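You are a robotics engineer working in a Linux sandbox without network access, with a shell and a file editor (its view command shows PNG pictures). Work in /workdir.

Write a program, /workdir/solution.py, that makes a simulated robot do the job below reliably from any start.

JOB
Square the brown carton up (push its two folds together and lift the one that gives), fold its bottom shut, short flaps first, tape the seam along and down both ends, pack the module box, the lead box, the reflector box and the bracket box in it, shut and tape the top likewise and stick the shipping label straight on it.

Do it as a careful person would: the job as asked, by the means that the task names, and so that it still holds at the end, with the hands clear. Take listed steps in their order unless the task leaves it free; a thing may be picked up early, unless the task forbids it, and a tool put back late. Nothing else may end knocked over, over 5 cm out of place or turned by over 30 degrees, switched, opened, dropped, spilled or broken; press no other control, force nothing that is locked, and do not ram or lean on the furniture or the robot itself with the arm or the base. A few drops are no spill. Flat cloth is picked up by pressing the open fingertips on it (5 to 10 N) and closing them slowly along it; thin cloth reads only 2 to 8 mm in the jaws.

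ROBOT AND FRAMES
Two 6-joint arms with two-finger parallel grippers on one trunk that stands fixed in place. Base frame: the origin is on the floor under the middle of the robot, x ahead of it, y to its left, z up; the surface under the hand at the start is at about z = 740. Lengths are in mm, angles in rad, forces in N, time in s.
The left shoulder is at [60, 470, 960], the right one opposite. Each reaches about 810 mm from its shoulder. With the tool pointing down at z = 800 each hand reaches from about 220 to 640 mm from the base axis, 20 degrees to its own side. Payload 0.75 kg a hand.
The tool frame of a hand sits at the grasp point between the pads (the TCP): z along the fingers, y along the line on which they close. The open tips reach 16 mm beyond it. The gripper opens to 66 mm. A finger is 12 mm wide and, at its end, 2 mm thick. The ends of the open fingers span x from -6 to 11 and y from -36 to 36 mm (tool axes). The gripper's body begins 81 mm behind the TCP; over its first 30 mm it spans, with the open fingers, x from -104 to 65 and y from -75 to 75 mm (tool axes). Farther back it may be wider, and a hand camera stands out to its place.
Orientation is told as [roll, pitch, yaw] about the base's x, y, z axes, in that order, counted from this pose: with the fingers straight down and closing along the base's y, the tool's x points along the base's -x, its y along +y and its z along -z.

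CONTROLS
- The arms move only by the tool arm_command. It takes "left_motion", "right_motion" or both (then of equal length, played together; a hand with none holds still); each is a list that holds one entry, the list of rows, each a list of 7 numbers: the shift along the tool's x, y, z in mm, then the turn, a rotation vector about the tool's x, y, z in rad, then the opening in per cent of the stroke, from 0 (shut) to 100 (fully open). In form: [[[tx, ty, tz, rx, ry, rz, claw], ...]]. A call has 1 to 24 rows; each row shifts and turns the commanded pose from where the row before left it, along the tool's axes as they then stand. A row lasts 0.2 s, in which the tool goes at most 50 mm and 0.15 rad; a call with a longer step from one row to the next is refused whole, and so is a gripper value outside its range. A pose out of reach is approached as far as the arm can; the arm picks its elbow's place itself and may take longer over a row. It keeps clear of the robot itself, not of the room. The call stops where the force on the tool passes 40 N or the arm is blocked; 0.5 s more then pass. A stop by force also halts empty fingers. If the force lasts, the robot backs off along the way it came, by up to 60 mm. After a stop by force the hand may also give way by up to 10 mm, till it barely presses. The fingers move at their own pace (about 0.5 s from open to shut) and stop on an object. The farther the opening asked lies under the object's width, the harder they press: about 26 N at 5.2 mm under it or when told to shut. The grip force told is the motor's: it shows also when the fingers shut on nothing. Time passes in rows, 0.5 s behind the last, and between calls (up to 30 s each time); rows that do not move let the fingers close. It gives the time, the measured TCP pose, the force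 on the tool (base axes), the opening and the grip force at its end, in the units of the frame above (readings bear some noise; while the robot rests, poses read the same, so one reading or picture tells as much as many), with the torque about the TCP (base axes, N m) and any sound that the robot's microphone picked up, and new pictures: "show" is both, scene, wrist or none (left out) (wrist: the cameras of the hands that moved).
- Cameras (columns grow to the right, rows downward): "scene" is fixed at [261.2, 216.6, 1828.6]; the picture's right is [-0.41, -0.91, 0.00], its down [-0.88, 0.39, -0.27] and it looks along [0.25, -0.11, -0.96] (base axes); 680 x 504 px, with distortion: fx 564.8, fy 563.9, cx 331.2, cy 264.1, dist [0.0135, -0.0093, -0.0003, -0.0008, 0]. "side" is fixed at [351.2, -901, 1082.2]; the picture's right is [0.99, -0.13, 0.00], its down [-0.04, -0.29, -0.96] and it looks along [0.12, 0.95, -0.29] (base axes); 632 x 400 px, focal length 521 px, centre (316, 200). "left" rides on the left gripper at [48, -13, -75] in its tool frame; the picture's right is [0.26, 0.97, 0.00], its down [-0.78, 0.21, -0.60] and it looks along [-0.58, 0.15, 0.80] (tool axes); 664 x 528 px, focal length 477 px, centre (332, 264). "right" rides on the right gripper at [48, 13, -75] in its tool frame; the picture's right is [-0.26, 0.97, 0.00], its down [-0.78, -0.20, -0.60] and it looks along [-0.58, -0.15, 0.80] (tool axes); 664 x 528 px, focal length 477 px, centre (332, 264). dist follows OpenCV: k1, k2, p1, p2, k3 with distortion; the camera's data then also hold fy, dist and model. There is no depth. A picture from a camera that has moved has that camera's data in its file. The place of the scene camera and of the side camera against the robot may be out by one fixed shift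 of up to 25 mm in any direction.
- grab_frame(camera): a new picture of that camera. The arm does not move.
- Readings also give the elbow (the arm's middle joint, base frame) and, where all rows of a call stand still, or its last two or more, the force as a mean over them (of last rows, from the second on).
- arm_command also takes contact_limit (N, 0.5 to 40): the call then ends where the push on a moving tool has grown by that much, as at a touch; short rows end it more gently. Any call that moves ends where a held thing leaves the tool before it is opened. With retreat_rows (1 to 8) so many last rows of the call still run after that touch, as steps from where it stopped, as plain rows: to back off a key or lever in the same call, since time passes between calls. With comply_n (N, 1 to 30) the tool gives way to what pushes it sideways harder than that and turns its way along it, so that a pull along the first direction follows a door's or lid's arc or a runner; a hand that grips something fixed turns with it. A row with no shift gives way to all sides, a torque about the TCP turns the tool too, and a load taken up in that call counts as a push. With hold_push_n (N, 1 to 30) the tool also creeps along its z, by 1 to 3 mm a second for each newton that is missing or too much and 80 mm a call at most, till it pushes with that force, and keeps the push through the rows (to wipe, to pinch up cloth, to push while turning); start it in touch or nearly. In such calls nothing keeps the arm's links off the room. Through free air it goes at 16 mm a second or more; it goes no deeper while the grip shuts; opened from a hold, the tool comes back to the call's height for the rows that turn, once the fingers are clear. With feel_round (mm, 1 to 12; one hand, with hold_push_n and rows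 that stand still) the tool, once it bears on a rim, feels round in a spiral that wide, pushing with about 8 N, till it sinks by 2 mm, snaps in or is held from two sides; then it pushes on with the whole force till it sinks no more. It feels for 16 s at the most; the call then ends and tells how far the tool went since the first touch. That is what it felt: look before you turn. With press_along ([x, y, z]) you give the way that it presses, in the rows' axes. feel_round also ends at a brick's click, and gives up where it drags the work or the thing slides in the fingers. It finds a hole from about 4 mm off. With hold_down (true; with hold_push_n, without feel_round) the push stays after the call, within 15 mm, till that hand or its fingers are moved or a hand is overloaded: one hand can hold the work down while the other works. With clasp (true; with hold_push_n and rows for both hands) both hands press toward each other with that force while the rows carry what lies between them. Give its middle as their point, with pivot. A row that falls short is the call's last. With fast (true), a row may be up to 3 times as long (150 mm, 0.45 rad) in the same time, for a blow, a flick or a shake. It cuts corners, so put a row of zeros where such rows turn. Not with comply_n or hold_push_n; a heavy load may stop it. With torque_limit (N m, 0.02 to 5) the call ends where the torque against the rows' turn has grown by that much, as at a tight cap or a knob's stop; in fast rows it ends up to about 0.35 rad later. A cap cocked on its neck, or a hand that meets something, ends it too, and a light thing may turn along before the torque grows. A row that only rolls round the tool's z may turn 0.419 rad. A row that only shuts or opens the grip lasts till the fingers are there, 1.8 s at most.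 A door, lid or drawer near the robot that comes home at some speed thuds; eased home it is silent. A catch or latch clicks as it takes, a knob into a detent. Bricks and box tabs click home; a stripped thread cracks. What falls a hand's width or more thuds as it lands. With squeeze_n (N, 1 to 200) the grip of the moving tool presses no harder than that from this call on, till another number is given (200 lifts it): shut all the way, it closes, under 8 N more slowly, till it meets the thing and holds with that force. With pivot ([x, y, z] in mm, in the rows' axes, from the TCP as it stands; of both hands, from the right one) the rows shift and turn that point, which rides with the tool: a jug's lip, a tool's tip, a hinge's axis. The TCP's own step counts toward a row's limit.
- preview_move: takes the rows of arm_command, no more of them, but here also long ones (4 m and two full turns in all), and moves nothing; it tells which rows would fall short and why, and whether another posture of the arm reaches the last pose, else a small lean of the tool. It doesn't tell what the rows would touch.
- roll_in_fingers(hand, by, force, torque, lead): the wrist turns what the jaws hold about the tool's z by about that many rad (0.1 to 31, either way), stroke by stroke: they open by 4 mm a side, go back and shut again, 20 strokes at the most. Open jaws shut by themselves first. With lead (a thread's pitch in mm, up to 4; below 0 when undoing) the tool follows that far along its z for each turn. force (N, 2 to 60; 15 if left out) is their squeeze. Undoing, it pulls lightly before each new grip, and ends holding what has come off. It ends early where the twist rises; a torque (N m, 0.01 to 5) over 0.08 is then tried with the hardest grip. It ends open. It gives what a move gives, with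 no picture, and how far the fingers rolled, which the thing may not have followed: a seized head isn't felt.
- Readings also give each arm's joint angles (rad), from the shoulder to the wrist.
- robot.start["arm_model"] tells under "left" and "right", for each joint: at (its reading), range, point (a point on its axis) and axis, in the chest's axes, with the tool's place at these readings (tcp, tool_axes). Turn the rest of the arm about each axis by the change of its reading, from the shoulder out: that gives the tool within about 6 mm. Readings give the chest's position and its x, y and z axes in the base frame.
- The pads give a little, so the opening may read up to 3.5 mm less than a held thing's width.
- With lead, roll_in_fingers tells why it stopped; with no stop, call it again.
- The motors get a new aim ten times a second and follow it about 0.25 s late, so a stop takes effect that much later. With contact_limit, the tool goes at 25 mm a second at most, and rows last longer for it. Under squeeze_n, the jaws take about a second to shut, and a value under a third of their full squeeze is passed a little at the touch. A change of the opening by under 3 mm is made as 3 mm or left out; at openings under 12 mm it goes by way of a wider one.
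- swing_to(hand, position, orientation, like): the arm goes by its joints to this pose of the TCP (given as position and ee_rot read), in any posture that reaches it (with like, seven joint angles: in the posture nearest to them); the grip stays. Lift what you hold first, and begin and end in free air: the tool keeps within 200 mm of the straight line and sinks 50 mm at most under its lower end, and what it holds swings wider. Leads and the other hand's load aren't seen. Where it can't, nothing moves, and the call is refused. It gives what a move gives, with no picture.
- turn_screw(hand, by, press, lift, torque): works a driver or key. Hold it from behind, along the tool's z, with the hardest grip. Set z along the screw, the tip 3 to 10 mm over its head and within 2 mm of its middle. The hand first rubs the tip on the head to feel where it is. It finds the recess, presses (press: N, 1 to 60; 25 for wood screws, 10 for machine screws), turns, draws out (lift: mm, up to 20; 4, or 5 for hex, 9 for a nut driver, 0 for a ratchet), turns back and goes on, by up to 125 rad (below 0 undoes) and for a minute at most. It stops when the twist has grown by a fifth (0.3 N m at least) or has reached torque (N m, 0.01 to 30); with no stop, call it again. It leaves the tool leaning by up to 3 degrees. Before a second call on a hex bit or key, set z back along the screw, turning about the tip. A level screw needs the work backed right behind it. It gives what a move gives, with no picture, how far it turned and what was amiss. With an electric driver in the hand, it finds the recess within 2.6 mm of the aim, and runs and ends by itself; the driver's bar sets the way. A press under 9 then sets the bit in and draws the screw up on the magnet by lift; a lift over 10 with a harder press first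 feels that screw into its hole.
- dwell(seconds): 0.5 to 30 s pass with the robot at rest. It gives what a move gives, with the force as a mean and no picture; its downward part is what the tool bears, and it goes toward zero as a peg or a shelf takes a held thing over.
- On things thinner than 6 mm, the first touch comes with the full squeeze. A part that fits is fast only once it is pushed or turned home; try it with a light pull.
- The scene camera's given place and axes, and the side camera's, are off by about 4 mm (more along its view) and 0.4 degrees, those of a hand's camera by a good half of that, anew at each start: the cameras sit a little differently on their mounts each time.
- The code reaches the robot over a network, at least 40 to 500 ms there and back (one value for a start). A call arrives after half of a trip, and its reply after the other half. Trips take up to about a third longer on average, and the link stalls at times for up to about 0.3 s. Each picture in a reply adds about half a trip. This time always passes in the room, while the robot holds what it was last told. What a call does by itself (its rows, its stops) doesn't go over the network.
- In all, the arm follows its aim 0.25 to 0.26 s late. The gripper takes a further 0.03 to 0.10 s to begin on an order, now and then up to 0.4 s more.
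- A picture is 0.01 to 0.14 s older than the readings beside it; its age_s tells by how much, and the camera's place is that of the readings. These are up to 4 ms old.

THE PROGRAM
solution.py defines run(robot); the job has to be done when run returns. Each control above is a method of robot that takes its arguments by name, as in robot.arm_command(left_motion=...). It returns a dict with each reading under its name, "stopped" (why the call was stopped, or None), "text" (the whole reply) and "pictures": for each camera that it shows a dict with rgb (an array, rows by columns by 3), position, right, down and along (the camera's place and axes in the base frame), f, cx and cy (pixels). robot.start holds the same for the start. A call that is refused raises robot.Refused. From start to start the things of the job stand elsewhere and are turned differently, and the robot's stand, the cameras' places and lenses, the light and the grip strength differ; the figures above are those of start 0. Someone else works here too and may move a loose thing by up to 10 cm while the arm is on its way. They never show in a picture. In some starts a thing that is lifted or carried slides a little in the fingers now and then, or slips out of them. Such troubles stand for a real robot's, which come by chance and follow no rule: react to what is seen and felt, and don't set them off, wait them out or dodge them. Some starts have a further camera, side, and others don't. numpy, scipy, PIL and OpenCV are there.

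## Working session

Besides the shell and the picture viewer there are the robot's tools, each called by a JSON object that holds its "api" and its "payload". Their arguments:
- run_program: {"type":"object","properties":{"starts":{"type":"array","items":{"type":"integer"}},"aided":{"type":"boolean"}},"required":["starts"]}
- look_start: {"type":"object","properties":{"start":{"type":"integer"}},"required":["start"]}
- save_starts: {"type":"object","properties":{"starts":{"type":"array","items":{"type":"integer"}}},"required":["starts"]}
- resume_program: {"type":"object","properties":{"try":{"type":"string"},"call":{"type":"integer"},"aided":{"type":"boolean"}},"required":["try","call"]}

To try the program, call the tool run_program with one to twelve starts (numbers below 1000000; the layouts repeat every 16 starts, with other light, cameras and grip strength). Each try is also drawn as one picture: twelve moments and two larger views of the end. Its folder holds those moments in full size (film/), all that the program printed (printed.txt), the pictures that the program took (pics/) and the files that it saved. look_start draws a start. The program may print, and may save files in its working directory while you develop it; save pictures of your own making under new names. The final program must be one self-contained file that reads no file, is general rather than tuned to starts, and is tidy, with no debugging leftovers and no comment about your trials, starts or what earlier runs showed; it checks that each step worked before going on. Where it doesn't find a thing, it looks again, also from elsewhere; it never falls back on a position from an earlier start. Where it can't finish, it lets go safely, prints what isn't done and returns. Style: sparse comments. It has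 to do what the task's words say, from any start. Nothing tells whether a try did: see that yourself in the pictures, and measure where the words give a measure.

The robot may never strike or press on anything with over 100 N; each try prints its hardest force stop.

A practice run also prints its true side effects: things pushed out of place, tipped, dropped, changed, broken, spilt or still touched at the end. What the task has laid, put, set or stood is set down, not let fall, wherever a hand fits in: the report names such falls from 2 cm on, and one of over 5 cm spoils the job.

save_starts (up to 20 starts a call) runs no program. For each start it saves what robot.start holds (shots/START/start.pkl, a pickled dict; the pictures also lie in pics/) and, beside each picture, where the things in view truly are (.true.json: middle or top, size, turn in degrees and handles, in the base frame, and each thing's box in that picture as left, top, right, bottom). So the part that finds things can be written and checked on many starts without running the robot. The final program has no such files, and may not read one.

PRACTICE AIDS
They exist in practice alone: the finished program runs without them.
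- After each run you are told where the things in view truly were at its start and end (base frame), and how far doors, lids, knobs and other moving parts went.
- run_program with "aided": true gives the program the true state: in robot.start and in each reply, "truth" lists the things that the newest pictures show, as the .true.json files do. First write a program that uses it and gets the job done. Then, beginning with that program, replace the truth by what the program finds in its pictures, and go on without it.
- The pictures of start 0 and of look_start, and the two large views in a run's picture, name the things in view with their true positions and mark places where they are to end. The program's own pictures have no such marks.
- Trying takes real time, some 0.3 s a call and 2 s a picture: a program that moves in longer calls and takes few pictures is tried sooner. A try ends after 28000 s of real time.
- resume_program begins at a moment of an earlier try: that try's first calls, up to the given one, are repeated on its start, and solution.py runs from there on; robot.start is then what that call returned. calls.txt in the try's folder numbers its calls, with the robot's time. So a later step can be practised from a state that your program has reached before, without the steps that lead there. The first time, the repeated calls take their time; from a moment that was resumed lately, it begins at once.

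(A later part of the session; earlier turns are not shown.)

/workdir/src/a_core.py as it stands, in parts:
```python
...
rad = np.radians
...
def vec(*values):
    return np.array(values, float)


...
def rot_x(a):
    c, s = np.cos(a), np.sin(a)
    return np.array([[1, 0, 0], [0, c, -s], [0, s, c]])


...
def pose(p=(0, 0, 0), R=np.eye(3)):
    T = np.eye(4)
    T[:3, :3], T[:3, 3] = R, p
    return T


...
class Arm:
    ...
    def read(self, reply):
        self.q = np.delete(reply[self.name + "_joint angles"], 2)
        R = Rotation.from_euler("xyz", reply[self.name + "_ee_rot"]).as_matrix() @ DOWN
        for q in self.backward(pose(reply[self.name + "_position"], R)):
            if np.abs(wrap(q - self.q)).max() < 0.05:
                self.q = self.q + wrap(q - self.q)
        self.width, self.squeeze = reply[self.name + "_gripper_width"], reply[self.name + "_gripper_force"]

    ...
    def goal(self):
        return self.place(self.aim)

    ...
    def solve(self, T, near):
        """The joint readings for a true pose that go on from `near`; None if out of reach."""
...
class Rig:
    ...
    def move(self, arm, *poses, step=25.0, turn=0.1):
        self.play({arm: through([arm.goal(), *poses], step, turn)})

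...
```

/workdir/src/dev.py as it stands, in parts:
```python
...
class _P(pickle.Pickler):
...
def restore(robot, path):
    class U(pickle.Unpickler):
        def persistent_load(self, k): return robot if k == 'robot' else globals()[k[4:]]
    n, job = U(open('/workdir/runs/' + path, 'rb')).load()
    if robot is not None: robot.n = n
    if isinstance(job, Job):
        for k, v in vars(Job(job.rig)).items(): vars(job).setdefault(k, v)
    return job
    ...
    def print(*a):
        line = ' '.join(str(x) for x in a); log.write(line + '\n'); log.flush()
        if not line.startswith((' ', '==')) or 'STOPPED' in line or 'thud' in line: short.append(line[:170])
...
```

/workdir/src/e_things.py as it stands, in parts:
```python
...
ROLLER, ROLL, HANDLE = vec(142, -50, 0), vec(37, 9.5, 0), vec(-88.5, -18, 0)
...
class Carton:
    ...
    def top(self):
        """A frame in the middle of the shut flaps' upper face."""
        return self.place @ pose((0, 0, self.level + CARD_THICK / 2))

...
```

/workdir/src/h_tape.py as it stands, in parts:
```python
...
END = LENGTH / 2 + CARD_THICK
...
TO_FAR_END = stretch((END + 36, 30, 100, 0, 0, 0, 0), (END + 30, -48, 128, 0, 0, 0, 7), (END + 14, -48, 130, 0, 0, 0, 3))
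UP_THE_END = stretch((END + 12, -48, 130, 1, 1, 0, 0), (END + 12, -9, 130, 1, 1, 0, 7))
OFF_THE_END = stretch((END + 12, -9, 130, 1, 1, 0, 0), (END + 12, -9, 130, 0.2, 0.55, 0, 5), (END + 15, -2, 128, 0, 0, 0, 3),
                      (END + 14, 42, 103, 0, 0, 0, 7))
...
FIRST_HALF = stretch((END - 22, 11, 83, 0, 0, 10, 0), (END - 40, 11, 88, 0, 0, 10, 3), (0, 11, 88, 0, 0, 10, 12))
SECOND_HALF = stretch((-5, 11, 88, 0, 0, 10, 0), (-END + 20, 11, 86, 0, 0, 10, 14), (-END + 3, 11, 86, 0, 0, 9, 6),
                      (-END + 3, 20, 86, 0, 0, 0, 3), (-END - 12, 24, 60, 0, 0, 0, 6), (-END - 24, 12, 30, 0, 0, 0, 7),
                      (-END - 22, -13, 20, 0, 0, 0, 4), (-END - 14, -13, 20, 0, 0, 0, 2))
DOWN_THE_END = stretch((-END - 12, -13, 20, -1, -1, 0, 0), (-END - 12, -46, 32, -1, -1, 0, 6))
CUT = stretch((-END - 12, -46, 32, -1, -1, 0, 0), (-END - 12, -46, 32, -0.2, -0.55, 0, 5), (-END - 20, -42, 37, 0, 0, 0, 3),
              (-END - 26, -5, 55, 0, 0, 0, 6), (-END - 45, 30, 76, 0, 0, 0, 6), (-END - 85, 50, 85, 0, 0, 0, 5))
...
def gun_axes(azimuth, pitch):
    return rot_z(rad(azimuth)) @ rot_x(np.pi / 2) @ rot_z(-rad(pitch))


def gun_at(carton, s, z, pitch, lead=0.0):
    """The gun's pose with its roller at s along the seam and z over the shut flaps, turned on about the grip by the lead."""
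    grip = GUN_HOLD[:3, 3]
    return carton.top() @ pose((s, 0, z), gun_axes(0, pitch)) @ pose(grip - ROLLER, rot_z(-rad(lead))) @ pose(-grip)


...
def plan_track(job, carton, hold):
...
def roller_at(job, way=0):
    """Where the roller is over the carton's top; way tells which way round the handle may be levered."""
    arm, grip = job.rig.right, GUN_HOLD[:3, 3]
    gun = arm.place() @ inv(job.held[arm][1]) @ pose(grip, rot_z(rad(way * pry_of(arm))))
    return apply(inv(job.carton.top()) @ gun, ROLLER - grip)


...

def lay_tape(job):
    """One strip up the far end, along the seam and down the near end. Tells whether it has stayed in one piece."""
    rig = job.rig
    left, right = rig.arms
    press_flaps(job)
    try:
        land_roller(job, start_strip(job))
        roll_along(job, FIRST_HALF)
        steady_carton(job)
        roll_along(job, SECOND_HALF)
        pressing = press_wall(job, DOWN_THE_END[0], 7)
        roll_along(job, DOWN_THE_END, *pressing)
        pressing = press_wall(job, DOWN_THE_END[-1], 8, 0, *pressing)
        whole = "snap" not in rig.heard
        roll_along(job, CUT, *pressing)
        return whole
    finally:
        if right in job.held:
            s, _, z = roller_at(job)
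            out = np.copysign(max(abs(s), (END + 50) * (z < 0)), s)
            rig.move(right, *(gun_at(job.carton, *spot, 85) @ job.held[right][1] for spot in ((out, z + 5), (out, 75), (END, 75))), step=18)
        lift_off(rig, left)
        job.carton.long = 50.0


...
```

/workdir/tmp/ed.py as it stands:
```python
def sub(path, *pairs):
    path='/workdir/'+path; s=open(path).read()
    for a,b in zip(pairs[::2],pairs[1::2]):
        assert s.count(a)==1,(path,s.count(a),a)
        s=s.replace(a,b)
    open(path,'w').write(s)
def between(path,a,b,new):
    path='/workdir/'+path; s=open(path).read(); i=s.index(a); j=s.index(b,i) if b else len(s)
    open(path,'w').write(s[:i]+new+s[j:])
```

{"api": "resume_program", "payload": {"try": "078_start2", "call": 223, "aided": true}}

```text
start 2: the program ran to its end; ended at 792 s after 80 calls; force stops 0; side effects: wp gun is still touched; picture: runs/105_start2/film.png
truly, at the start (base frame, mm): brown carton middle [434.0, 128.0, 742.0], turned -108.0 degrees; module box middle [379.0, 539.0, 758.0], turned 88.0 degrees; brown carton inside top [391.0, 142.0, 818.0], turned -108.0 degrees; lead box middle [351.0, 355.0, 755.0], turned -70.0 degrees; reflector box middle [652.0, 462.0, 751.0], turned 18.0 degrees; bracket box middle [300.0, -324.0, 756.0], turned 22.0 degrees; shipping label middle [594.0, 327.0, 815.0], turned -119.0 degrees; brown carton back bottom flap middle [304.0, 12.0, 751.0], turned to 0.0 degrees (shut 90.0, open 0.0); brown carton right bottom flap middle [297.0, -23.0, 744.0], turned to -0.0 degrees (shut 90.0, open 0.0); brown carton back wall middle [388.0, -15.0, 751.0], turned to 178.0 degrees (shut 90.0, open 0.0); brown carton front bottom flap middle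 [349.0, 155.0, 742.0], turned to 0.0 degrees (shut 90.0, open 0.0); brown carton left bottom flap middle [364.0, 187.0, 748.0], turned to 0.0 degrees (shut 90.0, open 0.0); brown carton back top flap middle [473.0, -42.0, 751.0], turned to 0.0 degrees (shut 90.0, open 0.0); brown carton left wall middle [445.0, 162.0, 748.0], turned to 2.0 degrees (shut 90.0, open 0.0); brown carton front top flap middle [519.0, 101.0, 742.0], turned to 0.0 degrees (shut 90.0, open 0.0); brown carton left top flap middle [525.0, 136.0, 748.0], turned to 0.0 degrees (shut 90.0, open 0.0)
truly, at the end (base frame, mm): brown carton middle [339.0, -79.0, 866.0], turned -30.0 degrees; module box middle [379.0, 539.0, 758.0], turned 88.0 degrees; brown carton inside top [377.0, -13.0, 911.0], turned -30.0 degrees; lead box middle [351.0, 355.0, 755.0], turned -70.0 degrees; reflector box middle [652.0, 462.0, 751.0], turned 18.0 degrees; bracket box middle [300.0, -324.0, 756.0], turned 22.0 degrees; shipping label middle [594.0, 327.0, 815.0], turned -119.0 degrees; red tape gun middle [388.0, -23.0, 1124.0], turned 17.0 degrees; brown carton back bottom flap middle [401.0, 18.0, 917.0], turned to 90.3 degrees (shut 90.0, open 0.0); brown carton back wall middle [421.0, 51.0, 866.0], turned to 92.1 degrees (shut 90.0, open 0.0); brown carton right bottom flap middle [444.0, -50.0, 913.0], turned to 90.0 degrees (shut 90.0, open 0.0); brown carton left bottom flap middle [315.0, 22.0, 913.0], turned to 90.0 degrees (shut 90.0, open 0.0); brown carton front bottom flap middle [358.0, -46.0, 917.0], turned to 90.2 degrees (shut 90.0, open 0.0); brown carton right wall middle [476.0, -70.0, 866.0], turned to 87.9 degrees (shut 90.0, open 0.0); brown carton left wall middle [283.0, 43.0, 866.0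], turned to 87.9 degrees (shut 90.0, open 0.0); brown carton back top flap middle [421.0, 51.0, 778.0], turned to 0.5 degrees (shut 90.0, open 0.0)
truly, parts that move: brown carton back bottom flap turns from 90 (shut) to 0 (open) degrees: 0 at the start, 0 to 90.3 on the way, 90.3 at the end; brown carton right bottom flap turns from 90 (shut) to 0 (open) degrees: -0 at the start, -0 to 90.3 on the way, 90 at the end; brown carton back wall turns from 90 (shut) to 0 (open) degrees: 178 at the start, 91.9 to 178 on the way, 92.1 at the end; brown carton front bottom flap turns from 90 (shut) to 0 (open) degrees: 0 at the start, 0 to 90.3 on the way, 90.2 at the end; brown carton left bottom flap turns from 90 (shut) to 0 (open) degrees: 0 at the start, 0 to 90.3 on the way, 90 at the end; brown carton back top flap turns from 90 (shut) to 0 (open) degrees: 0 at the start, -0.8 to 0.5 on the way, 0.5 at the end; brown carton left wall turns from 90 (shut) to 0 (open) degrees: 2 at the start, 2 to 88.1 on the way, 87.9 at the end; brown carton front top flap turns from 90 (shut) to 0 (open) degrees: 0 at the start, 0 to 0 on the way, 0 at the end
11.9  9.   9.7]  pry 14.4 at [122.   1. -13.]
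   #264 arm_command: heard: rip
    [127  42 103] [11.9  9.   9.7]  pry 0.5 at [127.  -0.  38.]
   [265] pry 1.5 true roller [133.  15.  32.] by readings [132.   2.  39.] w 21.9 F [12.6, 5.1, -4.8]
   #268 arm_command: heard: rip
    [97 13 81] [] {'shift': np.float64(-3.018287148357331)} pry 0.5 at [96. -0. 15.]
   [269] pry 1.0 true roller [102.  -2.  11.] by readings [100.   2.  15.] w 21.9 F [1.4, 2.0, 10.9]
   #270 arm_command: heard: rip, rip, rip
    [ 0 11 88] []  pry 0.5 at [ 7. -3. 10.]
   [271] pry 0.4 true roller [10. -5. 11.] by readings [11. -1. 11.] w 21.9 F [6.7, 4.9, 4.5]
   #282 arm_command: heard: rip, rip, rip
    [-127  -13   20] []  pry 0.5 at [-128.   -2.  -14.]
   [284] pry 0.1 true roller [-126.   -4.  -13.] by readings [-122.   -0.  -13.] w 21.9 F [-2.3, 11.1, -7.3]
    [-125  -13   20] [ 1.5  0.  -1.6]  pry 0.9 at [-127.   -2.  -14.]
    [-125  -13   20] [ 1.9  3.  -1.6]  pry 1.9 at [-126.   -2.  -15.]
    [-125  -13   20] [ 2.9  4.5 -1.9]  pry 5.3 at [-128.   -4.  -23.]
   #288 arm_command: heard: rip
    [-125  -13   20] [ 6.3  4.5 -1.1]  pry 8.7 at [-128.   -4.  -25.]
    [-125  -13   20] [9.7 4.5 0.6]  pry 10.9 at [-127.   -2.  -20.]
    [-125  -13   20] [11.9  6.   1.6]  pry 14.1 at [-129.   -1.  -21.]
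   #291 arm_command: heard: rip
    [-125  -13   20] [11.9  6.   6.5]  pry 14.4 at [-129.   -3.  -20.]
   #292 arm_command: heard: rip
    [-125  -46   32] [11.9  6.   6.5]  pry 14.4 at [-127.   -3.  -48.]
   [293] pry -14.6 true roller [-126.  -13.  -49.] by readings [-93.  -1. -12.] w 25.6 F [-4.4, 13.6, -8.7]
   #295 arm_command: heard: snap
    [-198   50   85] [11.9  6.   6.5]  pry 3.6 at [-211.   -4.   47.]
   [296] pry -4.2 true roller [-210.   10.   43.] by readings [-194.   -2.   45.] w 22.6 F [-0.2, 1.0, -8.4]
   #297 arm_command: right hand out of reach, approached as far as the arm can: row 13 (row 13: the arm can't take that pose from this posture; short by 13.0 mm and 0.122 rad)
   #299 swing_to REFUSED it found no way there; nothing moved
   #300 arm_command: right hand out of reach, approached as far as the arm can: row 1 (row 1: the arm can't take that pose from this posture; short by 21.0 mm and 0.017 rad)
GAVE UP Failed('the right arm has come to another posture') ['tape_seam:2403', 'put_back:1183', 'go:1197', 'travel:651', 'glide:622']
== ck_failed: call 300 t 791 cpu 2
end [302] | true [380. -14. 866.] az -30 axis [   0    0 -100] th 88 bb=90 fb=90 lb=90 rb=90
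```

```bash
cd /workdir && grep -E "true roller|snap|OK|GAVE" runs/105_start2/printed.txt | cut -c1-100; cat src/f_square.py
```

```text
   [252] pry 0.4 true roller [132.   3. -47.] by readings [133.   3. -45.] w 21.9 F [9.4, 3.3, -7.2]
   [262] pry 15.1 true roller [127.   7. -28.] by readings [101.   1.  13.] w 25.6 F [3.1, -2.1, -10
   [265] pry 1.5 true roller [133.  15.  32.] by readings [132.   2.  39.] w 21.9 F [12.6, 5.1, -4.8
   [269] pry 1.0 true roller [102.  -2.  11.] by readings [100.   2.  15.] w 21.9 F [1.4, 2.0, 10.9]
   [271] pry 0.4 true roller [10. -5. 11.] by readings [11. -1. 11.] w 21.9 F [6.7, 4.9, 4.5]
   [284] pry 0.1 true roller [-126.   -4.  -13.] by readings [-122.   -0.  -13.] w 21.9 F [-2.3, 11.
   [293] pry -14.6 true roller [-126.  -13.  -49.] by readings [-93.  -1. -12.] w 25.6 F [-4.4, 13.6
   #295 arm_command: heard: snap
   [296] pry -4.2 true roller [-210.   10.   43.] by readings [-194.   -2.   45.] w 22.6 F [-0.2, 1.
GAVE UP Failed('the right arm has come to another posture') ['tape_seam:2403', 'put_back:1183', 'go:


# ---------------------------------------------------------------- squaring up

PIN_Y = -15.0


def lower_finger(azimuth, tilt, up, opening):
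    """Axes and lower fingertip of a leaning hand that has one finger above the other."""
    return tool_axes(lean(azimuth, tilt), up * EZ), vec(3, -up * max(opening / 2 + 1.3, 2.25), 16)


def held_at(frame, point, finger):
    return frame @ tip_at(point, *finger)


def tip_of(arm, frame, finger):
    return apply(inv(frame) @ arm.place(), finger[1])


def feel_table(rig, frame, spots):
    """The heights at which fingertips read when they rest on the table; spots: {arm: (x, y, finger)}."""
    for z, step in ((8, 12), (-3, 3)):
        rig.play({arm: line(arm.goal(), held_at(frame, (x, y, z), finger), step) for arm, (x, y, finger) in spots.items()})
    rig.play({arm: [arm.goal()] * 2 for arm in spots},
             loads={arm: [[(4 * EZ, spot[2][1])]] * 2 for arm, spot in spots.items()})
    heights = [tip_of(arm, frame, spot[2])[2] for arm, spot in spots.items()]
    check(np.abs(heights).max() < 6.5, "a fingertip has not come down on the table")
    return heights


def right_fold(angle):
    return vec(0, -LENGTH / 2 - WIDTH * np.cos(rad(angle)), WIDTH * np.sin(rad(angle)))


def under_fold(x, angle):
    """Where a fingertip bears on the lower wall, just inside the right fold."""
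    slope = rad(max(angle, 42))
    return np.maximum(right_fold(angle) + (x, 13 * np.cos(slope), -13 * np.sin(slope)), (-np.inf, -np.inf, 0))


def plan_fold_grip(job, arm, frames):
    y = LENGTH / 2 if arm.side > 0 else right_fold(job.carton.angle)[1]
    options = []
    for x in (-30, -60, 0, 30, -90):
        for tilt in (14, 5, 24):
            for up in (1, -1):
                finger = lower_finger(-90 * arm.side, tilt, up, 0)
                spots = [(frames[0], 14, 70), (frames[0], 14, 0), (frames[1], 10, 0), (frames[1], 10, 70)]
                poses = [held_at(F, (x, y + arm.side * out, z), finger) for F, out, z in spots]
                options.append((abs(x + 30) / 60 + abs(tilt - 14) / 30, poses[:2] + line(*poses[1:3]) + poses[3:], (x, y, finger)))
    return rate(arm, options, SHUT_HAND, job.solids(), 14)


def plan_pin(job, F):
    options = []
    for azimuth in (0, -10):
        for up in (1, -1):
            steep, flat = (lower_finger(azimuth, tilt, up, 0) for tilt in (30, 47))
            poses = [held_at(F, (x, PIN_Y, z), finger) for x, z, finger in
                     ((-138, 50, steep), (-138, 0, steep), (-123, 4, flat), (-140, 20, flat))]
            options.append((-azimuth / 10 - up / 4, poses, (steep, flat)))
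    return rate(job.rig.left, options, SHUT_HAND, job.solids(), 10)


def plan_lift(job, F):
    options = []
    for x in (-105, -85):
        for azimuth in (90, 75, 60):
            for tilt in (42, 36):
                for up in (1, -1):
                    finger = lower_finger(azimuth, tilt, up, STROKE)
                    spots = [(x, -268, 70), (x, -268, 0)] + [under_fold(x, a) for a in (2, 20, 45, 70, 90, 112)]
                    cost = (x + 105) / 30 + (90 - azimuth) / 40 + (42 - tilt) / 12 - up / 10
                    options.append((cost, [held_at(F, spot, finger) for spot in spots], (x, finger)))
    return rate(job.rig.right, options, OPEN_HAND, job.solids(), 14)


def plan_stand(job, lying):
    """A hand's way from the pinch on the upper flap till the carton stands on its top flaps."""
    F = lying.place
    standing = lying.but(place=planar(max(420, job.edge + 110), F[1, 3] - 40, rad(-91)), lying=False)
    first, last = (carton.frame() @ pose((0, 0, RIM_X + z)) for carton, z in ((lying, 0), (standing, 2)))
    way = [shifted(blend(first, last, t), (20 * np.sin(np.pi * t) ** 0.5 + 45 * np.sin(np.pi * t)) * EZ)
           for t in np.linspace(0, 1, 13)[2:-1]] + [last]
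    rim = apply(lying.flap(0, 0), (0, 0, FLAP - 20))
    check(room([pose()], standing.bulk().points(), job.solids()) > 5, "there is no room to stand the carton up")

    def plan(arm):
        options = []
        for azimuth in (30, 20, 40, 10, 0):
            for shift in (20, 50, -10):
                for up in (1, -1):
                    pinch = pose(rim + arm.side * shift * F[:3, 1], F[:3, :3] @ tool_axes(lean(-arm.side * azimuth, 90), up * EZ))
                    pitched = nudged(pinch, np.r_[0, 0, 0, F[:3, 1] * rad(12)])
                    poses = [pitched @ pose((0, 0, -50)), pitched] + [T @ inv(first) @ pinch for T in way]
                    poses.append(poses[-1] @ pose((0, 0, -50)))
                    options.append((abs(azimuth - 30) / 40 + abs(shift - 20) / 60, poses, poses))
        cost, poses, posture = rate(arm, options, OPEN_HAND, job.solids() + [TOP])
        return cost, (cost, arm, standing, poses, posture)

    return cheapest(plan, [(0, job.rig.left), (0.3, job.rig.right)])


def plan_flat_place(job):
    """Where the flat carton has to lie for both hands to open it and stand it up."""
    here = job.carton.place
    rim = inv(here) @ job.carton.bulk().T
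    points = apply(rim, block(*[(-half, half) for half in job.carton.bulk().size / 2], 18))
    least = min(8.0, room([here], points, job.solids()) - 2)
    candidates = [(0.0, here)] if 455 < here[0, 3] < 490 and abs(heading(here)) < rad(8) else []
    for x in (468, 456, 478):
        for y in here[1, 3] + np.arange(-90, 91, 15):
            for yaw in (0, 6, -6):
                F = planar(x, y, rad(yaw))
                spare = room([F], points, job.solids())
                if spare > least and room(line(here, F, 15, 0.05), points, job.solids()) > least:
                    candidates.append((0.3 + abs(x - 468) / 30 + abs(y - 60) / 200 + abs(yaw) / 10 + 2 * max(0, 1 - spare / 30) ** 2, F))

    def plan(F):
        cost = plan_pin(job, F)[0] + plan_lift(job, F)[0] + plan_stand(job, job.carton.but(place=F, angle=46))[0] / 2
        grips = [plan_fold_grip(job, arm, (here, F)) for arm in job.rig.arms if F is not here]
        cost += sum(grip[0] for grip in grips) / 2
        return cost, (cost, F, [grip[1:] for grip in grips])

    return cheapest(plan, candidates)


def slide_flat(job):
    """Takes the flat carton between the fingertips by its two folds and slides it to where it is opened."""
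    rig = job.rig
    _, target, plans = with_room(job, plan_flat_place, 2.0)
    if not plans:
        return
    here = job.carton.place
    grips = {arm: grip for arm, (grip, _) in zip(rig.arms, plans)}
    for arm, (_, posture) in zip(rig.arms, plans):
        job.go(arm, posture, 0)
    job.glance()
    heights = feel_table(rig, here, {arm: (x, y + 14 * arm.side, finger) for arm, (x, y, finger) in grips.items()})

    def both(F, out, up):
        return {arm: held_at(F, (x, y + arm.side * out, z + up), finger)
                for (arm, (x, y, finger)), z in zip(grips.items(), heights)}

    def go(F, out, up, step):
        rig.play({arm: line(arm.goal(), T, step) for arm, T in both(F, out, up).items()})

    go(here, 14, 1, 3)
    go(here, -2, 1, 3)
    job.carton.place = target
    rig.play({arm: [both(F, -2, 1)[arm] for F in line(here, target, 6, 0.025)] for arm in rig.arms})
    go(target, 10, 1, 4)
    go(target, 10, 70, 15)


def pin_flap(rig, F, finger, table):
    """Presses the left fingertips on the strip of the lower flap that stands out under the upper one."""
    arm = rig.left
    for x in (-123.5, -122, -125, -120.5):
        rig.move(arm, held_at(F, (-138, PIN_Y, table + 8), finger), held_at(F, (-135, PIN_Y, table + 6), finger), step=4)
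        rig.settle(arm, within=0.8)
        rig.move(arm, held_at(F, (x - 1.5, PIN_Y, table + 5.5), finger), step=2)
        rig.move(arm, held_at(F, (x, PIN_Y, table + 2), finger), step=1.5)
        arm.load = [(14 * EZ, finger[1])]
        rig.play({arm: [arm.goal()] * 2})
        if 1.3 < tip_of(arm, F, finger)[2] - table < 5.2:
            return x
        arm.load = []
        rig.move(arm, shifted(arm.goal(), 12 * EZ), step=4)
    raise Failed("the fingertips do not get onto the lower flap")


def lift_fold(job):
    """Holds the lower wall down, lifts the right fold and pushes it toward the left one till the creases give."""
    rig = job.rig
    left, right = rig.arms
    seen = job.sight_carton(job.overlook(left, apply(job.carton.place, (-60, -50, 0))), [job.carton])
    check(seen and apart(seen.place, job.carton.place)[0] < 25, "the flat carton is not where it was slid")
    job.carton, F = seen, seen.place
    _, (steep, flat), pin_posture = plan_pin(job, F)
    _, (x, finger), lift_posture = plan_lift(job, F)
    job.go(left, pin_posture, 0)
    job.go(right, lift_posture, STROKE)
    job.glance()
    pin_table, table = feel_table(rig, F, {left: (-138, PIN_Y, steep), right: (x, -268, finger)})
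    pinned = pin_flap(rig, F, steep, pin_table)

    def lift(*angles):
        rig.play({right: [held_at(F, under_fold(x, a) + table * EZ, finger) for a in angles]})

    def leave(angles):
        if len(angles):
            lift(*angles)
        rig.move(right, shifted(right.goal(), F[:3, :3] @ (0, -45, 0)), shifted(right.goal(), F[:3, :3] @ (0, -60, 90)), step=15)

    def unpin():
        left.load = []
        rig.move(left, shifted(left.goal(), 8 * EZ), step=4)
        rig.move(left, *(shifted(left.goal(), F[:3, :3] @ d) for d in ((-15, 0, 6), (-28, 0, 30), (-28, 0, 120))), step=12)

    rig.move(right, held_at(F, (x, -266, table + 0.5), finger), held_at(F, under_fold(x, 2) + table * EZ, finger), step=2)
    lift(*range(3, 13))
    left.load = [(11 * EZ, steep[1])]
    rig.move(left, held_at(F, (pinned + 1, PIN_Y, pin_table + 2), flat), step=2, turn=0.03)
    lift(*range(13, 25))
    seen = job.sight_carton(rig.look(right), [job.carton.but(angle=22.0)], ("angle",), wide=False)
    if not (seen and seen.angle > 17 and np.all(np.abs(apply(inv(F), seen.place[:3, 3])) < (14, 8, 1))):
        lift(*range(22, 1, -2))
        rig.move(right, held_at(F, (x, -268, table + 2), finger), held_at(F, (x, -268, 70), finger), step=8)
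        unpin()
        raise Failed("the fold has not given")
    job.carton.angle = 46.0
    lift(*range(26, 113, 3), *range(106, 62, -6))
    unpin()
    leave(range(60, 35, -5))


def open_flat(job):
    job.survey(job.carton, job.carton.but(angle=2.0), job.carton.but(angle=40.0), free=("angle",))
    if job.carton.angle < 35:
        if job.carton.angle < 4:
            job.survey(job.carton.but(angle=2.0))
        slide_flat(job)
        lift_fold(job)
        job.survey(free=("angle",))
        check(job.carton.angle > 35, "the carton has fallen flat again")


def stand_up(job):
    """Pinches the upper flap and stands the carton on its top flaps."""
    rig = job.rig
    if job.carton.lying:
        _, arm, standing, poses, posture = with_room(job, lambda job: plan_stand(job, job.carton))
        expected = [standing.but(angle=57.0), job.carton]
        job.go(arm, posture, STROKE)
        job.glance()
        rig.move(arm, poses[1], step=15)
        try:
            check(rig.grip(arm, 0) < 12, "the fingers have not met the flap")
            rig.move(arm, *poses[2:-1], step=15, turn=0.08)
            job.carton = expected[0]
        finally:
            rig.grip(arm, 50)
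            rig.move(arm, arm.goal() @ pose((0, 0, -50)))
            job.survey(*expected, free=("angle",))
    check(not job.carton.lying, "the carton does not stand")


def diagonal_of(angle):
    """The azimuth of the diagonal through the folds, against the seam."""
    return azimuth_of(Carton(None, angle=angle).corner(0))


def squeeze(job, far):
    """Takes the standing carton's two folds between open fingers and pushes them together to this angle."""
    rig, carton = job.rig, job.carton
    middle, first = carton.place[:2, 3], carton.angle
    diagonal = (np.degrees(heading(carton.place)) + diagonal_of(first)) % 180
    goal = vec(max(400.0, job.edge + 100), middle[1])

    def state(angle, t):
        yaw = diagonal + t * (103 - diagonal) - diagonal_of(angle)
        return carton.but(place=planar(*(middle + t * (goal - middle)), rad(yaw)), angle=angle)

    def hand(arm, angle, t, out, opening, tilt, roll):
        now, half = state(angle, t), rad(angle / 2)
        inward = 180 + angle / 2
        depth = opening / 2 / np.tan(half) - CARD_THICK / np.sin(half) - 2.5 - out
        point = now.corner(0) + depth * lean(inward, 90) + 160 * EZ
        return now.place @ pose(R=rot_z(np.pi * (arm.side < 0))) @ tip_at(point, stance(inward, tilt, roll))

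    def snug(angle):
        """Fingers set wide would wedge a sharp fold shut."""
        return np.clip(4 * round(6 * np.tan(rad(angle / 2))), 16, 40)

    closing = [(first, 0, out, snug(first)) for out in (28, 21, 14, 8, 4, 4, 4, 4, 0)]
    pushing = [(angle, t, 0, snug(angle)) for t, angle in np.linspace((0, first), (1, far), 22)[1:]]
    easing = [(angle, 1, 0, 40) for angle in (far, *np.arange(far, 80, -4))] + [(82, 1, 20, 40), (82, 1, 45, 40)]
    holds = {}
    for arm in rig.arms:
        keys = [(first, 0, 36, snug(first))] + pushing[::4] + easing[-1:]
        options = [(abs(tilt - 65) / 20 + (roll == 0) / 4, [hand(arm, *key, tilt, roll) for key in keys], (tilt, roll))
                   for tilt in (65, 55) for roll in (180, 0)]
        holds[arm], posture = choose(arm, options, OPEN_HAND, job.solids())
        job.go(arm, posture, 44)
    job.glance()
    job.carton = state(90.0, 1)
    steps = closing + pushing + easing
    openings = [44] * 5 + [step[3] for step in steps[5:]]
    rig.play({arm: [hand(arm, *step, *holds[arm]) for step in steps] for arm in rig.arms}, dict.fromkeys(rig.arms, openings))


def make_square(job):
    """Over-bends the creases, further each time, till the carton stays square."""
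    far = 125.0
    job.survey(job.carton, job.carton.but(angle=60.0), free=("angle",))
    for _ in range(4):
        if job.carton.angle > 88:
            break
        squeeze(job, far)
        job.survey(free=("angle",))
        far = min(134.0, far + 90.5 - job.carton.angle)
    check(abs(job.carton.angle - 90) < 6, "the carton does not stay square")
```

```bash
cd /workdir && cat src/b_room.py; cat > tmp/q.py <<'EOF'
exec(open('/workdir/tmp/lib.py').read())
for p in ['105_start2/ck_failed.pkl','100_start2/ck_failed.pkl']:
    job = restore(None, p); arm = job.rig.right
    print('q', np.degrees(arm.q), 'aim', np.degrees(arm.aim), 'trim', np.degrees(arm.trim))
    hold = job.held[arm][1]
    q = plan_track(job, job.carton, hold)[1]
    for step in (TO_FAR_END + UP_THE_END + OFF_THE_END + FIRST_HALF + SECOND_HALF + DOWN_THE_END + CUT)[::8]:
        q = arm.solve(gun_at(job.carton, *step[:3], 14*step[3]) @ hold, q); print(vec(*step[:3]), np.degrees(q))
    for s in (-198, -150, -100, -50, 0, 50, 113):
        q = arm.solve(gun_at(job.carton, s, 75, 85) @ hold, q); print(s, np.degrees(q))
    break
EOF
python3 tmp/q.py
```

```text
# ---------------------------------------------------------------- room to move

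RING = np.array([(np.cos(a), np.sin(a)) for a in rad(np.arange(7.5, 360, 15))])


def beyond(a, b):
    """The signed distance from a corner, given the distances from its two sides."""
    return np.where((a > 0) & (b > 0), np.sqrt(a * a + b * b), np.maximum(a, b))


class Solid:
    """A box about the origin of T, its upright edges rounded off by `radius`."""

    def __init__(self, T, size, radius=0.0):
        self.T, self.size, self.radius = T, vec(*size), radius

    def corners(self):
        ring = RING if self.radius else RING[3::6]
        ring = np.sign(ring) * (self.size[:2] / 2 - self.radius) + self.radius * ring
        return apply(self.T, [(x, y, z * self.size[2] / 2) for z in (-1, 1) for x, y in ring])

    def points(self, spacing=22):
        return apply(self.T, block(*[(-half, half) for half in self.size / 2], spacing))


def surface(solids):
    return np.vstack([solid.corners() if solid.radius else solid.points(30) for solid in solids])


def distances(solids, points):
    """For each point, its signed distance from the nearest solid."""
    T, half = np.array([s.T for s in solids], np.float32), np.array([s.size / 2 for s in solids], np.float32)
    radius = np.array([[s.radius] for s in solids], np.float32)
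    local = T[:, :3, :3].transpose(0, 2, 1) @ (np.float32(points).reshape(-1, 3).T - T[:, :3, 3:])
    x, y, z = (np.abs(local) - half[..., None]).transpose(1, 0, 2)
    return beyond(beyond(x + radius, y + radius) - radius, z).min(0)


def block(xs, ys, zs, spacing=22):
    axes = [np.linspace(a, b, 2 + int(abs(b - a) / spacing)) for a, b in (xs, ys, zs)]
    return np.stack(np.meshgrid(*axes), -1).reshape(-1, 3)


BODY = np.vstack([block((-21, 21), (-76, 76), (-98, -75)), block((24, 64), (-24, 24), (-92, -73)),
                  block((-108, -40), (-22, 22), (-136, -99)), block((-38, 30), (-25, 25), (-215, -110), 35)])
PLATE = Solid(pose((-20, 0, 808)), (400, 1300, 50))
TOP = Solid(pose((600, 0, TABLE - 50)), (1000, 3000, 100))


def finger_points(opening, spared=0.0):
    """Points on both fingers, leaving out the last `spared` mm."""
    points = []
    for back in np.linspace(spared, 66, 6):
        t = back / 66
        for x in (-3 - 23 * t, 3, 9 + 18 * t):
            for y in (opening / 2 + 8 * t, opening / 2 + 2.5 + 27 * t):
                points += [(x, y, 16 - back), (x, -y, 16 - back)]
    return np.array(points)


OPEN_HAND, SHUT_HAND = (np.vstack([BODY, finger_points(opening)]) for opening in (STROKE, 0))


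def room(poses, points, solids):
    """The least distance between the solids and these points of a tool at these poses."""
    return float(distances(solids, np.vstack([apply(T, points) for T in poses])).min())


def tip_at(point, R, tip=TIP):
    """The tool pose that has this tip at this point."""
    return pose(vec(*point) - R @ tip, R)


def posture_for(arm, poses, near=None, bend=0):
    """The posture at the first pose from which the arm passes through them all with most to spare; bend: the wrist's sign."""
    best = (-1.0, None)
    for first in arm.postures(poses[0]):
        q, spare = first, 1.0 if bend * first[4] >= 0 else -1.0
        for T in poses:
            last, q = q, arm.solve(T, q)
            if q is None:
                spare = -1.0
                break
            spare = min(spare, margin(q), 0.6 * (q[2] - 0.33), 0.7 - np.abs(q - last).max(),
                        0.09 + abs(q[4]) * (q[4] * last[4] > 0))
        if near is not None:
            spare -= 0.01 * np.abs(first - near).sum()
        if spare > best[0]:
            best = (spare, first)
    return best


def lean(azimuth, tilt):
    """A direction `tilt` degrees off straight down, toward `azimuth` degrees."""
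    a, t = rad(azimuth), rad(tilt)
    return vec(np.sin(t) * np.cos(a), np.sin(t) * np.sin(a), -np.cos(t))


def stance(azimuth, tilt, roll=0.0):
    """Tool axes for a leaning hand; with no roll its fingers lie side by side, the camera underneath."""
    return tool_axes(lean(azimuth, tilt), vec(-np.sin(rad(azimuth)), np.cos(rad(azimuth)), 0)) @ rot_z(rad(roll))


def touch(point, normal, R, out=0.0):
    """The pose in which shut fingertips meet a face at this point."""
    return tip_at(point + normal * (out + np.abs(normal @ R)[:2] @ (6, 2.25)), R)


def rate(arm, options, points, solids, enough=20.0, moving=(), bend=0):
    """Of (cost, poses, tag) options, the one that the arm passes best: its whole cost, tag and first posture."""
    ranked = []
    for cost, poses, tag in options:
        if np.linalg.norm(np.array(poses)[:, :3] @ (0, 0, -HAND, 1) - arm.shoulder, axis=1).max() > UPPER + FORE + 10:
            continue
        clear = min(room(poses, points, solids), room(poses, OPEN_HAND, [PLATE]),
                    *(room([T], points, there) for T, there in zip(poses, moving)))
        if clear > 4:
            ranked.append((cost + 2 * max(0.0, 1 - clear / enough) ** 2, poses, tag))
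    best = None
    for cost, poses, tag in sorted(ranked, key=lambda option: option[0]):
        if best and cost > best[0]:
            break
        spare, q = posture_for(arm, poses[:1] + through(poses, 20, 0.15), arm.aim, bend)
        cost += 3 * max(0.0, 1 - spare / 0.25) ** 2
        if spare > -0.02 and (best is None or cost < best[0]):
            best = (cost, tag, q)
    check(best, f"the {arm.name} hand finds no way to get there")
    return best


def choose(*arguments):
    return rate(*arguments)[1:]


def cheapest(plan, candidates, tried=30):
    """Of (least cost, candidate) pairs, the result of the plan that costs least; plan gives (cost, result)."""
    best, trouble = None, Failed("there is no room")
    for least, candidate in sorted(candidates, key=lambda pair: pair[0])[:tried]:
        if best and least > best[0] - 0.2:
            break
        try:
            cost, result = plan(candidate)
        except Failed as why:
            trouble = why
            continue
        if best is None or least + cost < best[0]:
            best = (least + cost, result)
    if best is None:
        raise trouble
    return best[1]


def hand_solids(T, opening):
    return [Solid(T @ pose((3, 0, 2)), (26, opening + 20, 28)), Solid(T @ pose((0, 0, -42)), (54, opening + 56, 64)),
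            Solid(T @ pose((0, 0, -86)), (44, 154, 26)), Solid(T @ pose((44, 0, -83)), (44, 50, 24)),
            Solid(T @ pose((-50, 0, -117)), (122, 48, 42)), Solid(T @ pose((0, 0, -165)), (70, 70, 110), 20)]


def arm_solids(arm):
    _, elbow, wrist, _ = arm.links(arm.aim)
    fore = pose((elbow + wrist) / 2, tool_axes(wrist - elbow, vec(0.3, 1, 0.1)))
    upper = pose((elbow + arm.shoulder) / 2, tool_axes(elbow - arm.shoulder, vec(0.3, 1, 0.1)))
    return [Solid(fore, (70, 70, FORE + 50), 30), Solid(upper, (80, 80, UPPER + 50), 30),
            *hand_solids(arm.goal(), arm.width)]


def clearance(arm, q, points, solids):
    """The least room that the hand, what it carries and the forearm have in this posture."""
    _, elbow, wrist, R = arm.links(q + arm.zero)
    P = np.vstack([points @ R.T + wrist + HAND * R[:, 2], np.linspace(elbow, wrist, 7)])
    least = distances(solids, apply(arm.foot, P))
    return min(least[:-7].min(), least[-7:].min() - 38)


def displaced(arm, q, shift, back=0.0):
    found = arm.solve(shifted(arm.place(q) @ pose((0, 0, -back)), shift), q)
    fits = found is not None and margin(found) > 0 and found[2] > min(0.65, q[2] - 0.02) and np.abs(found - q).max() < 1.2
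    return found if fits else None


def escape(arm, q, room_at, want):
    """Postures that lead from q out of a tight place by its widest passage."""
    steps = [tuple(d) for d in block((-1, 1), (-1, 1), (0, 1), 1.1)]
    ahead, seen = [(room_at(q), room_at(q), (0, 0, 0), [q])], {(0, 0, 0)}
    while ahead and len(seen) < 900:
        ahead.sort(key=lambda node: node[0] + 0.1 * node[1])
        least, here, cell, way = ahead.pop()
        if here >= want:
            return way
        for near in {tuple(np.add(cell, step)) for step in steps} - seen:
            seen.add(near)
            found = displaced(arm, q, 12 * vec(*near))
            there = 0 if found is None else room_at(found)
            if there > min(6, least - 2) and found is not None:
                ahead.append((min(least, there), there, near, way + [found]))
    return [q]


def route(arm, start, goal, room_at, want, tries):
    """Postures that lead from start to goal by straight joint moves with room to spare, or None."""
    def tool(q):
        return arm.forward(q)[:3, 3]

    ends = [(tool(q), min(room_at(q), want) - 4) for q in (start, goal)]

    def free(a, b):
        n = 2 + int(np.abs((b - a) * (620, 620, 500, 200, 250, 110)).sum() / 35)
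        for t in sorted(np.linspace(0, 1, n), key=lambda t: abs(t - 0.5)):
            q = a + t * (b - a)
            if room_at(q) < min([want] + [least + 0.15 * np.linalg.norm(tool(q) - p) for p, least in ends]):
                return False
        return True

    if free(start, goal):
        return [goal]
    lifts = [(60, 0), (0, 70), (120, 30), (60, 110), (200, 60), (280, 110)]
    outs, ins = ([end] + [q for q in (displaced(arm, end, up * EZ, back) for up, back in lifts) if q is not None and free(end, q)]
                 for end in (start, goal))
    pairs = sorted(((i, j) for i in range(len(outs)) for j in range(len(ins))), key=sum)
    for i, j in pairs[1:]:
        if free(outs[i], ins[j]):
            return [outs[i]] * (i > 0) + [ins[j]] * (j > 0) + [goal]
    rng = np.random.default_rng(0)
    for _ in range(tries):
        a, b = outs[rng.integers(len(outs))], ins[rng.integers(len(ins))]
        via = a + rng.uniform(0.2, 0.8, 6) * (b - a) + rng.normal(0, 0.3, 6) - vec(0, 0.3, 0, 0, 0, 0)
        if margin(via) > 0.05 and via[2] > 0.65 and free(a, via) and free(via, b):
            return [a, via, b, goal]
    return None


def glide(rig, arm, goal):
    """Goes to a posture by rows, squarely across the wrist's dead point where that lies between."""
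    stops = [arm.aim, goal]
    if arm.aim[4] * goal[4] < 0:
        middle = arm.aim + (goal - arm.aim) * arm.aim[4] / (arm.aim[4] - goal[4])
        stops[1:1] = [middle + np.copysign(0.15, q[4]) * np.eye(6)[4] for q in stops]
    rig.play({arm: [arm.place(q) for a, b in zip(stops, stops[1:])
                    for q in np.linspace(a, b, 2 + int(np.abs(b - a).max() / 0.1))[1:]]})
    if np.abs(arm.q - goal).max() > 0.4:
        rig.resume(arm)
        raise Failed(f"the {arm.name} arm has come to another posture")


def travel(rig, arm, goal, solids, level=False):
    """Takes the arm through free air to a posture, if need be with its fingers level."""
    points = np.vstack([BODY, finger_points(max(arm.width, arm.claw * STROKE / 100)), arm.carried])
    other = arm_solids(rig.other(arm))
    solids = [*solids, PLATE, TOP, *other]
    check(clearance(arm, goal, points, other) > 0, f"the other arm is in the {arm.name} arm's way")

    def room_at(q):
        return min(clearance(arm, q, points, solids), 400 * (0.36 - level * abs(arm.links(q)[3][2, 2])))

    for loose, want, tries in ((-1e3, 28, 0), (40, 28, 150), (40, 12, 250)):
        out, into = (escape(arm, q, room_at, loose) for q in (arm.aim, goal))
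        way = route(arm, out[-1], into[-1], room_at, want, tries)
        if way:
            break
    check(way, f"the {arm.name} arm finds no free way")
    if out[1:]:
        rig.play({arm: [arm.place(q) for q in out[1:]]})
    for q in way:
        first = arm.aim
        n = int(np.ceil(np.abs((q - first) * (1, 1, 1, 0.6, 0.8, 0.3)).max() / 0.7 - 1e-3))
        for k in range(1, n + 1):
            between = first + (q - first) * k / n
            if k < n and abs(between[4]) < 0.15:
                between[4] = np.copysign(0.15, between[4])
            if not rig.swing(arm, between):
                glide(rig, arm, between)
    if into[1:]:
        rig.play({arm: [arm.place(q) for q in into[-2::-1]]})
q [ 55.6   1.1  98.6  49.7  -0.5 -51.5] aim [ 55.6   1.1  98.6  49.7  -0.5 -51.5] trim [0. 0. 0. 0. 0. 0.]
[149.4  30.  100. ] [ 22.2  19.6  84.4 -79.8 -35.6  86.9]
[138.1 -48.  128.7] [ 15.   38.6  80.  -69.3 -48.8  97.3]
[125.4 -20.1 130. ] [ 15.4  36.3  80.3 -70.  -49.4 114.5]
[125.4  -9.  130. ] [ 15.7  34.5  80.2 -71.8 -47.5 105.9]
[127.7  29.4 110.1] [ 20.9  21.8  84.1 -78.1 -38.2  94.3]
[61.2 11.  88. ] [ 38.2   8.7 101.9 -53.9 -22.3  51. ]
[12.2 11.  88. ] [ 45.3   6.3 105.1 -38.7 -18.   37.5]
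[-36.6  11.   87.3] [ 53.2   4.9 106.9 -15.2 -14.7  15.1]
[-87.1  11.   86.1] [ 61.8   4.7 107.   16.1 -14.4 -15.1]
[-110.4   14.    86. ] [ 65.6   4.9 106.1  29.3 -15.  -27.6]
[-125.4   24.    60. ] [ 81.6  10.3  99.3  65.8 -27.8 -86.1]
[-136.9    5.8   27.5] [  94.3   26.6   92.8   65.3  -45.9 -111.6]
[-125.4  -24.    24. ] [  94.2   31.4   95.    59.   -50.9 -120.2]
[-125.4  -46.    32. ] [  92.2   29.2   97.9   57.5  -48.5 -104.4]
[-136.4  -23.5   46. ] [ 88.8  20.4  99.2  60.8 -39.8 -90.3]
[-155.2   24.2   72.5] [ 79.6   8.5  99.4  66.1 -24.  -74.9]
-198 [ 79.    5.9  92.5  86.2 -19.5 -84.6]
-150 [ 72.1   3.3  96.   79.5 -12.9 -78.7]
-100 [ 64.5   1.7  98.   62.9  -5.9 -63.1]
-50 [ 56.6   1.3  98.5  62.9  -0.5 -64.2]
0 [  48.8    2.2   97.5  113.9   11.3 -116.3]
50 [  41.3    4.3   94.9  101.6   18.3 -105. ]
113 [ 32.7   8.6  89.3  94.3  26.6 -98.6]
```

```bash
cd /workdir && cat > tmp/p.py <<'EOF'
exec(open('tmp/ed.py').read())
sub('src/h_tape.py', '''            s, _, z = roller_at(job)
            out = np.copysign(max(abs(s), (END + 50) * (z < 0)), s)
            rig.move(right, *(gun_at(job.carton, *spot, 85) @ job.held[right][1] for spot in ((out, z + 5), (out, 75), (END, 75))), step=18)
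''', '''            withdraw_gun(job)
''', '''def lay_tape(job):''', '''def withdraw_gun(job):
    """Takes the gun back over the carton, leaning it so that the wrist keeps off its dead point."""
    arm, (s, _, z) = job.rig.right, roller_at(job)
    out = np.copysign(max(abs(s), (END + 50) * (z < 0)), s)
    job.rig.move(arm, *(job.carton.top() @ pose((s, 0, z), rot_x(rad(tilt)) @ gun_axes(0, 85)) @ pose(-ROLLER) @ job.held[arm][1]
                        for s, z, tilt in ((out, z + 5, 0), (out, 75, 12), (END, 75, 12))), step=18)


def lay_tape(job):''')
sub('src/b_room.py', '''        stops[1:1] = [middle + np.copysign(0.15, q[4]) * np.eye(6)[4] for q in stops]
''', '''        stops[1:1] = [middle + np.copysign(0.15, q[4]) * np.eye(6)[4] for q in stops]
    elif abs(arm.aim[4]) < 0.15:
        stops[1:1] = [arm.aim + np.copysign(0.15, goal[4]) * np.eye(6)[4]]
''')
EOF
python3 tmp/p.py
cat > tmp/q.py <<'EOF'
exec(open('/workdir/tmp/lib.py').read())
job = restore(None, '105_start2/ck_failed.pkl'); arm = job.rig.right
hold = job.held[arm][1]; q = rad(vec(79, 5.9, 92.5, 86.2, -19.5, -84.6))
for s in (-198, -150, -100, -50, 0, 50, 113):
    q = arm.solve(job.carton.top() @ pose((s, 0, 75), rot_x(rad(12)) @ gun_axes(0, 85)) @ pose(-ROLLER) @ hold, q); print(s, np.degrees(q))
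EOF
python3 tmp/q.py; for n in 5 8; do echo == $n; grep -v "^==" runs/094_start$n/log.txt | cut -c1-190 | head -40; done
```

```text
-198 [ 81.4   1.2 107.4  47.4 -32.2 -45.6]
-150 [ 73.8  -1.7 110.8  35.4 -28.1 -34.5]
-100 [ 65.3  -3.4 113.   18.8 -24.9 -18.9]
-50 [ 56.5  -3.8 113.5  -1.1 -23.9  -0.1]
0 [ 47.7  -2.9 112.4 -20.3 -25.6  18. ]
50 [ 39.4  -0.6 109.7 -35.6 -29.2  32.4]
113 [ 30.    3.9 104.2 -49.4 -34.6  45.2]
== 5
  survey [57] [393. 152.] az 4 lying th 2 short 0 long 0 | true [([397.0, 156.0, 742.0], -86.0, 0)] tape gun [ 487.6 -164.4    9.5] label [563.1 407.2  -8.5] module box [347.7 435.1 -79.2] l
  survey [58] [393. 152.] az 4 lying th 2 short 0 long 0 | true [([397.0, 156.0, 742.0], -86.0, 0)]
  survey [59] [393. 152.] az 4 lying th 2 short 0 long 0 | true [([397.0, 156.0, 742.0], -86.0, 0)]
   #68 swing_to REFUSED it found no way there; nothing moved
   #69 swing_to REFUSED it found no way there; nothing moved
  survey [78] [393. 152.] az 4 lying th 2 short 0 long 0 | true [([397.0, 156.0, 742.0], -86.0, 0)]
  glance [87] | true [402.  81. 746.] az -86 axis [100   6   0] th 2 
  glance [105] | true [472.  97. 746.] az -90 axis [100   1   0] th 2 
open flat: the fold has not given
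  survey [131] [469. 169.] az 1 lying th 5 short 0 long 0 | true [([473.0, 173.0, 742.0], -90.0, 0)]
  glance [143] | true [474.  99. 752.] az -90 axis [100   1   0] th 6 
open flat: the fold has not given
  survey [170] [469. 169.] az 1 lying th 6 short 0 long 0 | true [([473.0, 173.0, 742.0], -90.0, 0)]
  glance [182] | true [474.  99. 753.] az -90 axis [100   1   0] th 7 
open flat: the fold has not given
GAVE UP Failed('the fold has not given') ['open_flat:1740', 'lift_fold:1727']
end [203] | true [474.  99. 754.] az -90 axis [100   1   0] th 8 
== 8
  survey [57] [475. -43.] az 0 lying th 2 short 0 long 0 | true [([475.0, -45.0, 742.0], -90.0, 0)] tape gun [ 505.4 -404.2   -0.3] label [605.8 172.4  -0.3] module box [356.4 293.   65.7] l
  survey [58] [475. -43.] az 0 lying th 1 short 0 long 0 | true [([475.0, -45.0, 742.0], -90.0, 0)]
  survey [59] [475. -43.] az 0 lying th 2 short 0 long 0 | true [([475.0, -45.0, 742.0], -90.0, 0)]
  glance [67] | true [ 475. -120.  747.] az -90 axis [100   0   0] th 2 
  glance [87] | true [ 470. -132.  747.] az 89 axis [100  -2   0] th 2 
open flat: the fold has not given
  survey [113] [473. -56.] az -1 lying th 5 short 0 long 0 | true [([472.0, -58.0, 742.0], -91.0, 0)]
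  glance [125] | true [ 471. -132.  751.] az 89 axis [100  -2   0] th 5 
   #136 arm_command: stopped in row 11 (right hand): the force on the tool passed its limit at 48 N (the readings are from after the stop); the commanded pose is now the measured one | STOPP
open flat: stopped in row 11 (right hand): the force on the tool passed its limit at 48 N (the readings are from after the stop); the commanded pose is now the measured one
  survey [145] [475. -58.] az -0 lying th 5 short 0 long 0 | true [([475.0, -60.0, 742.0], -91.0, 0)]
  glance [157] | true [ 474. -134.  751.] az 89 axis [100  -1   0] th 5 
open flat: the fold has not given
GAVE UP Failed('the fold has not given') ['open_flat:1740', 'lift_fold:1727']
end [178] | true [ 474. -134.  753.] az 89 axis [100  -1   0] th 7 
```

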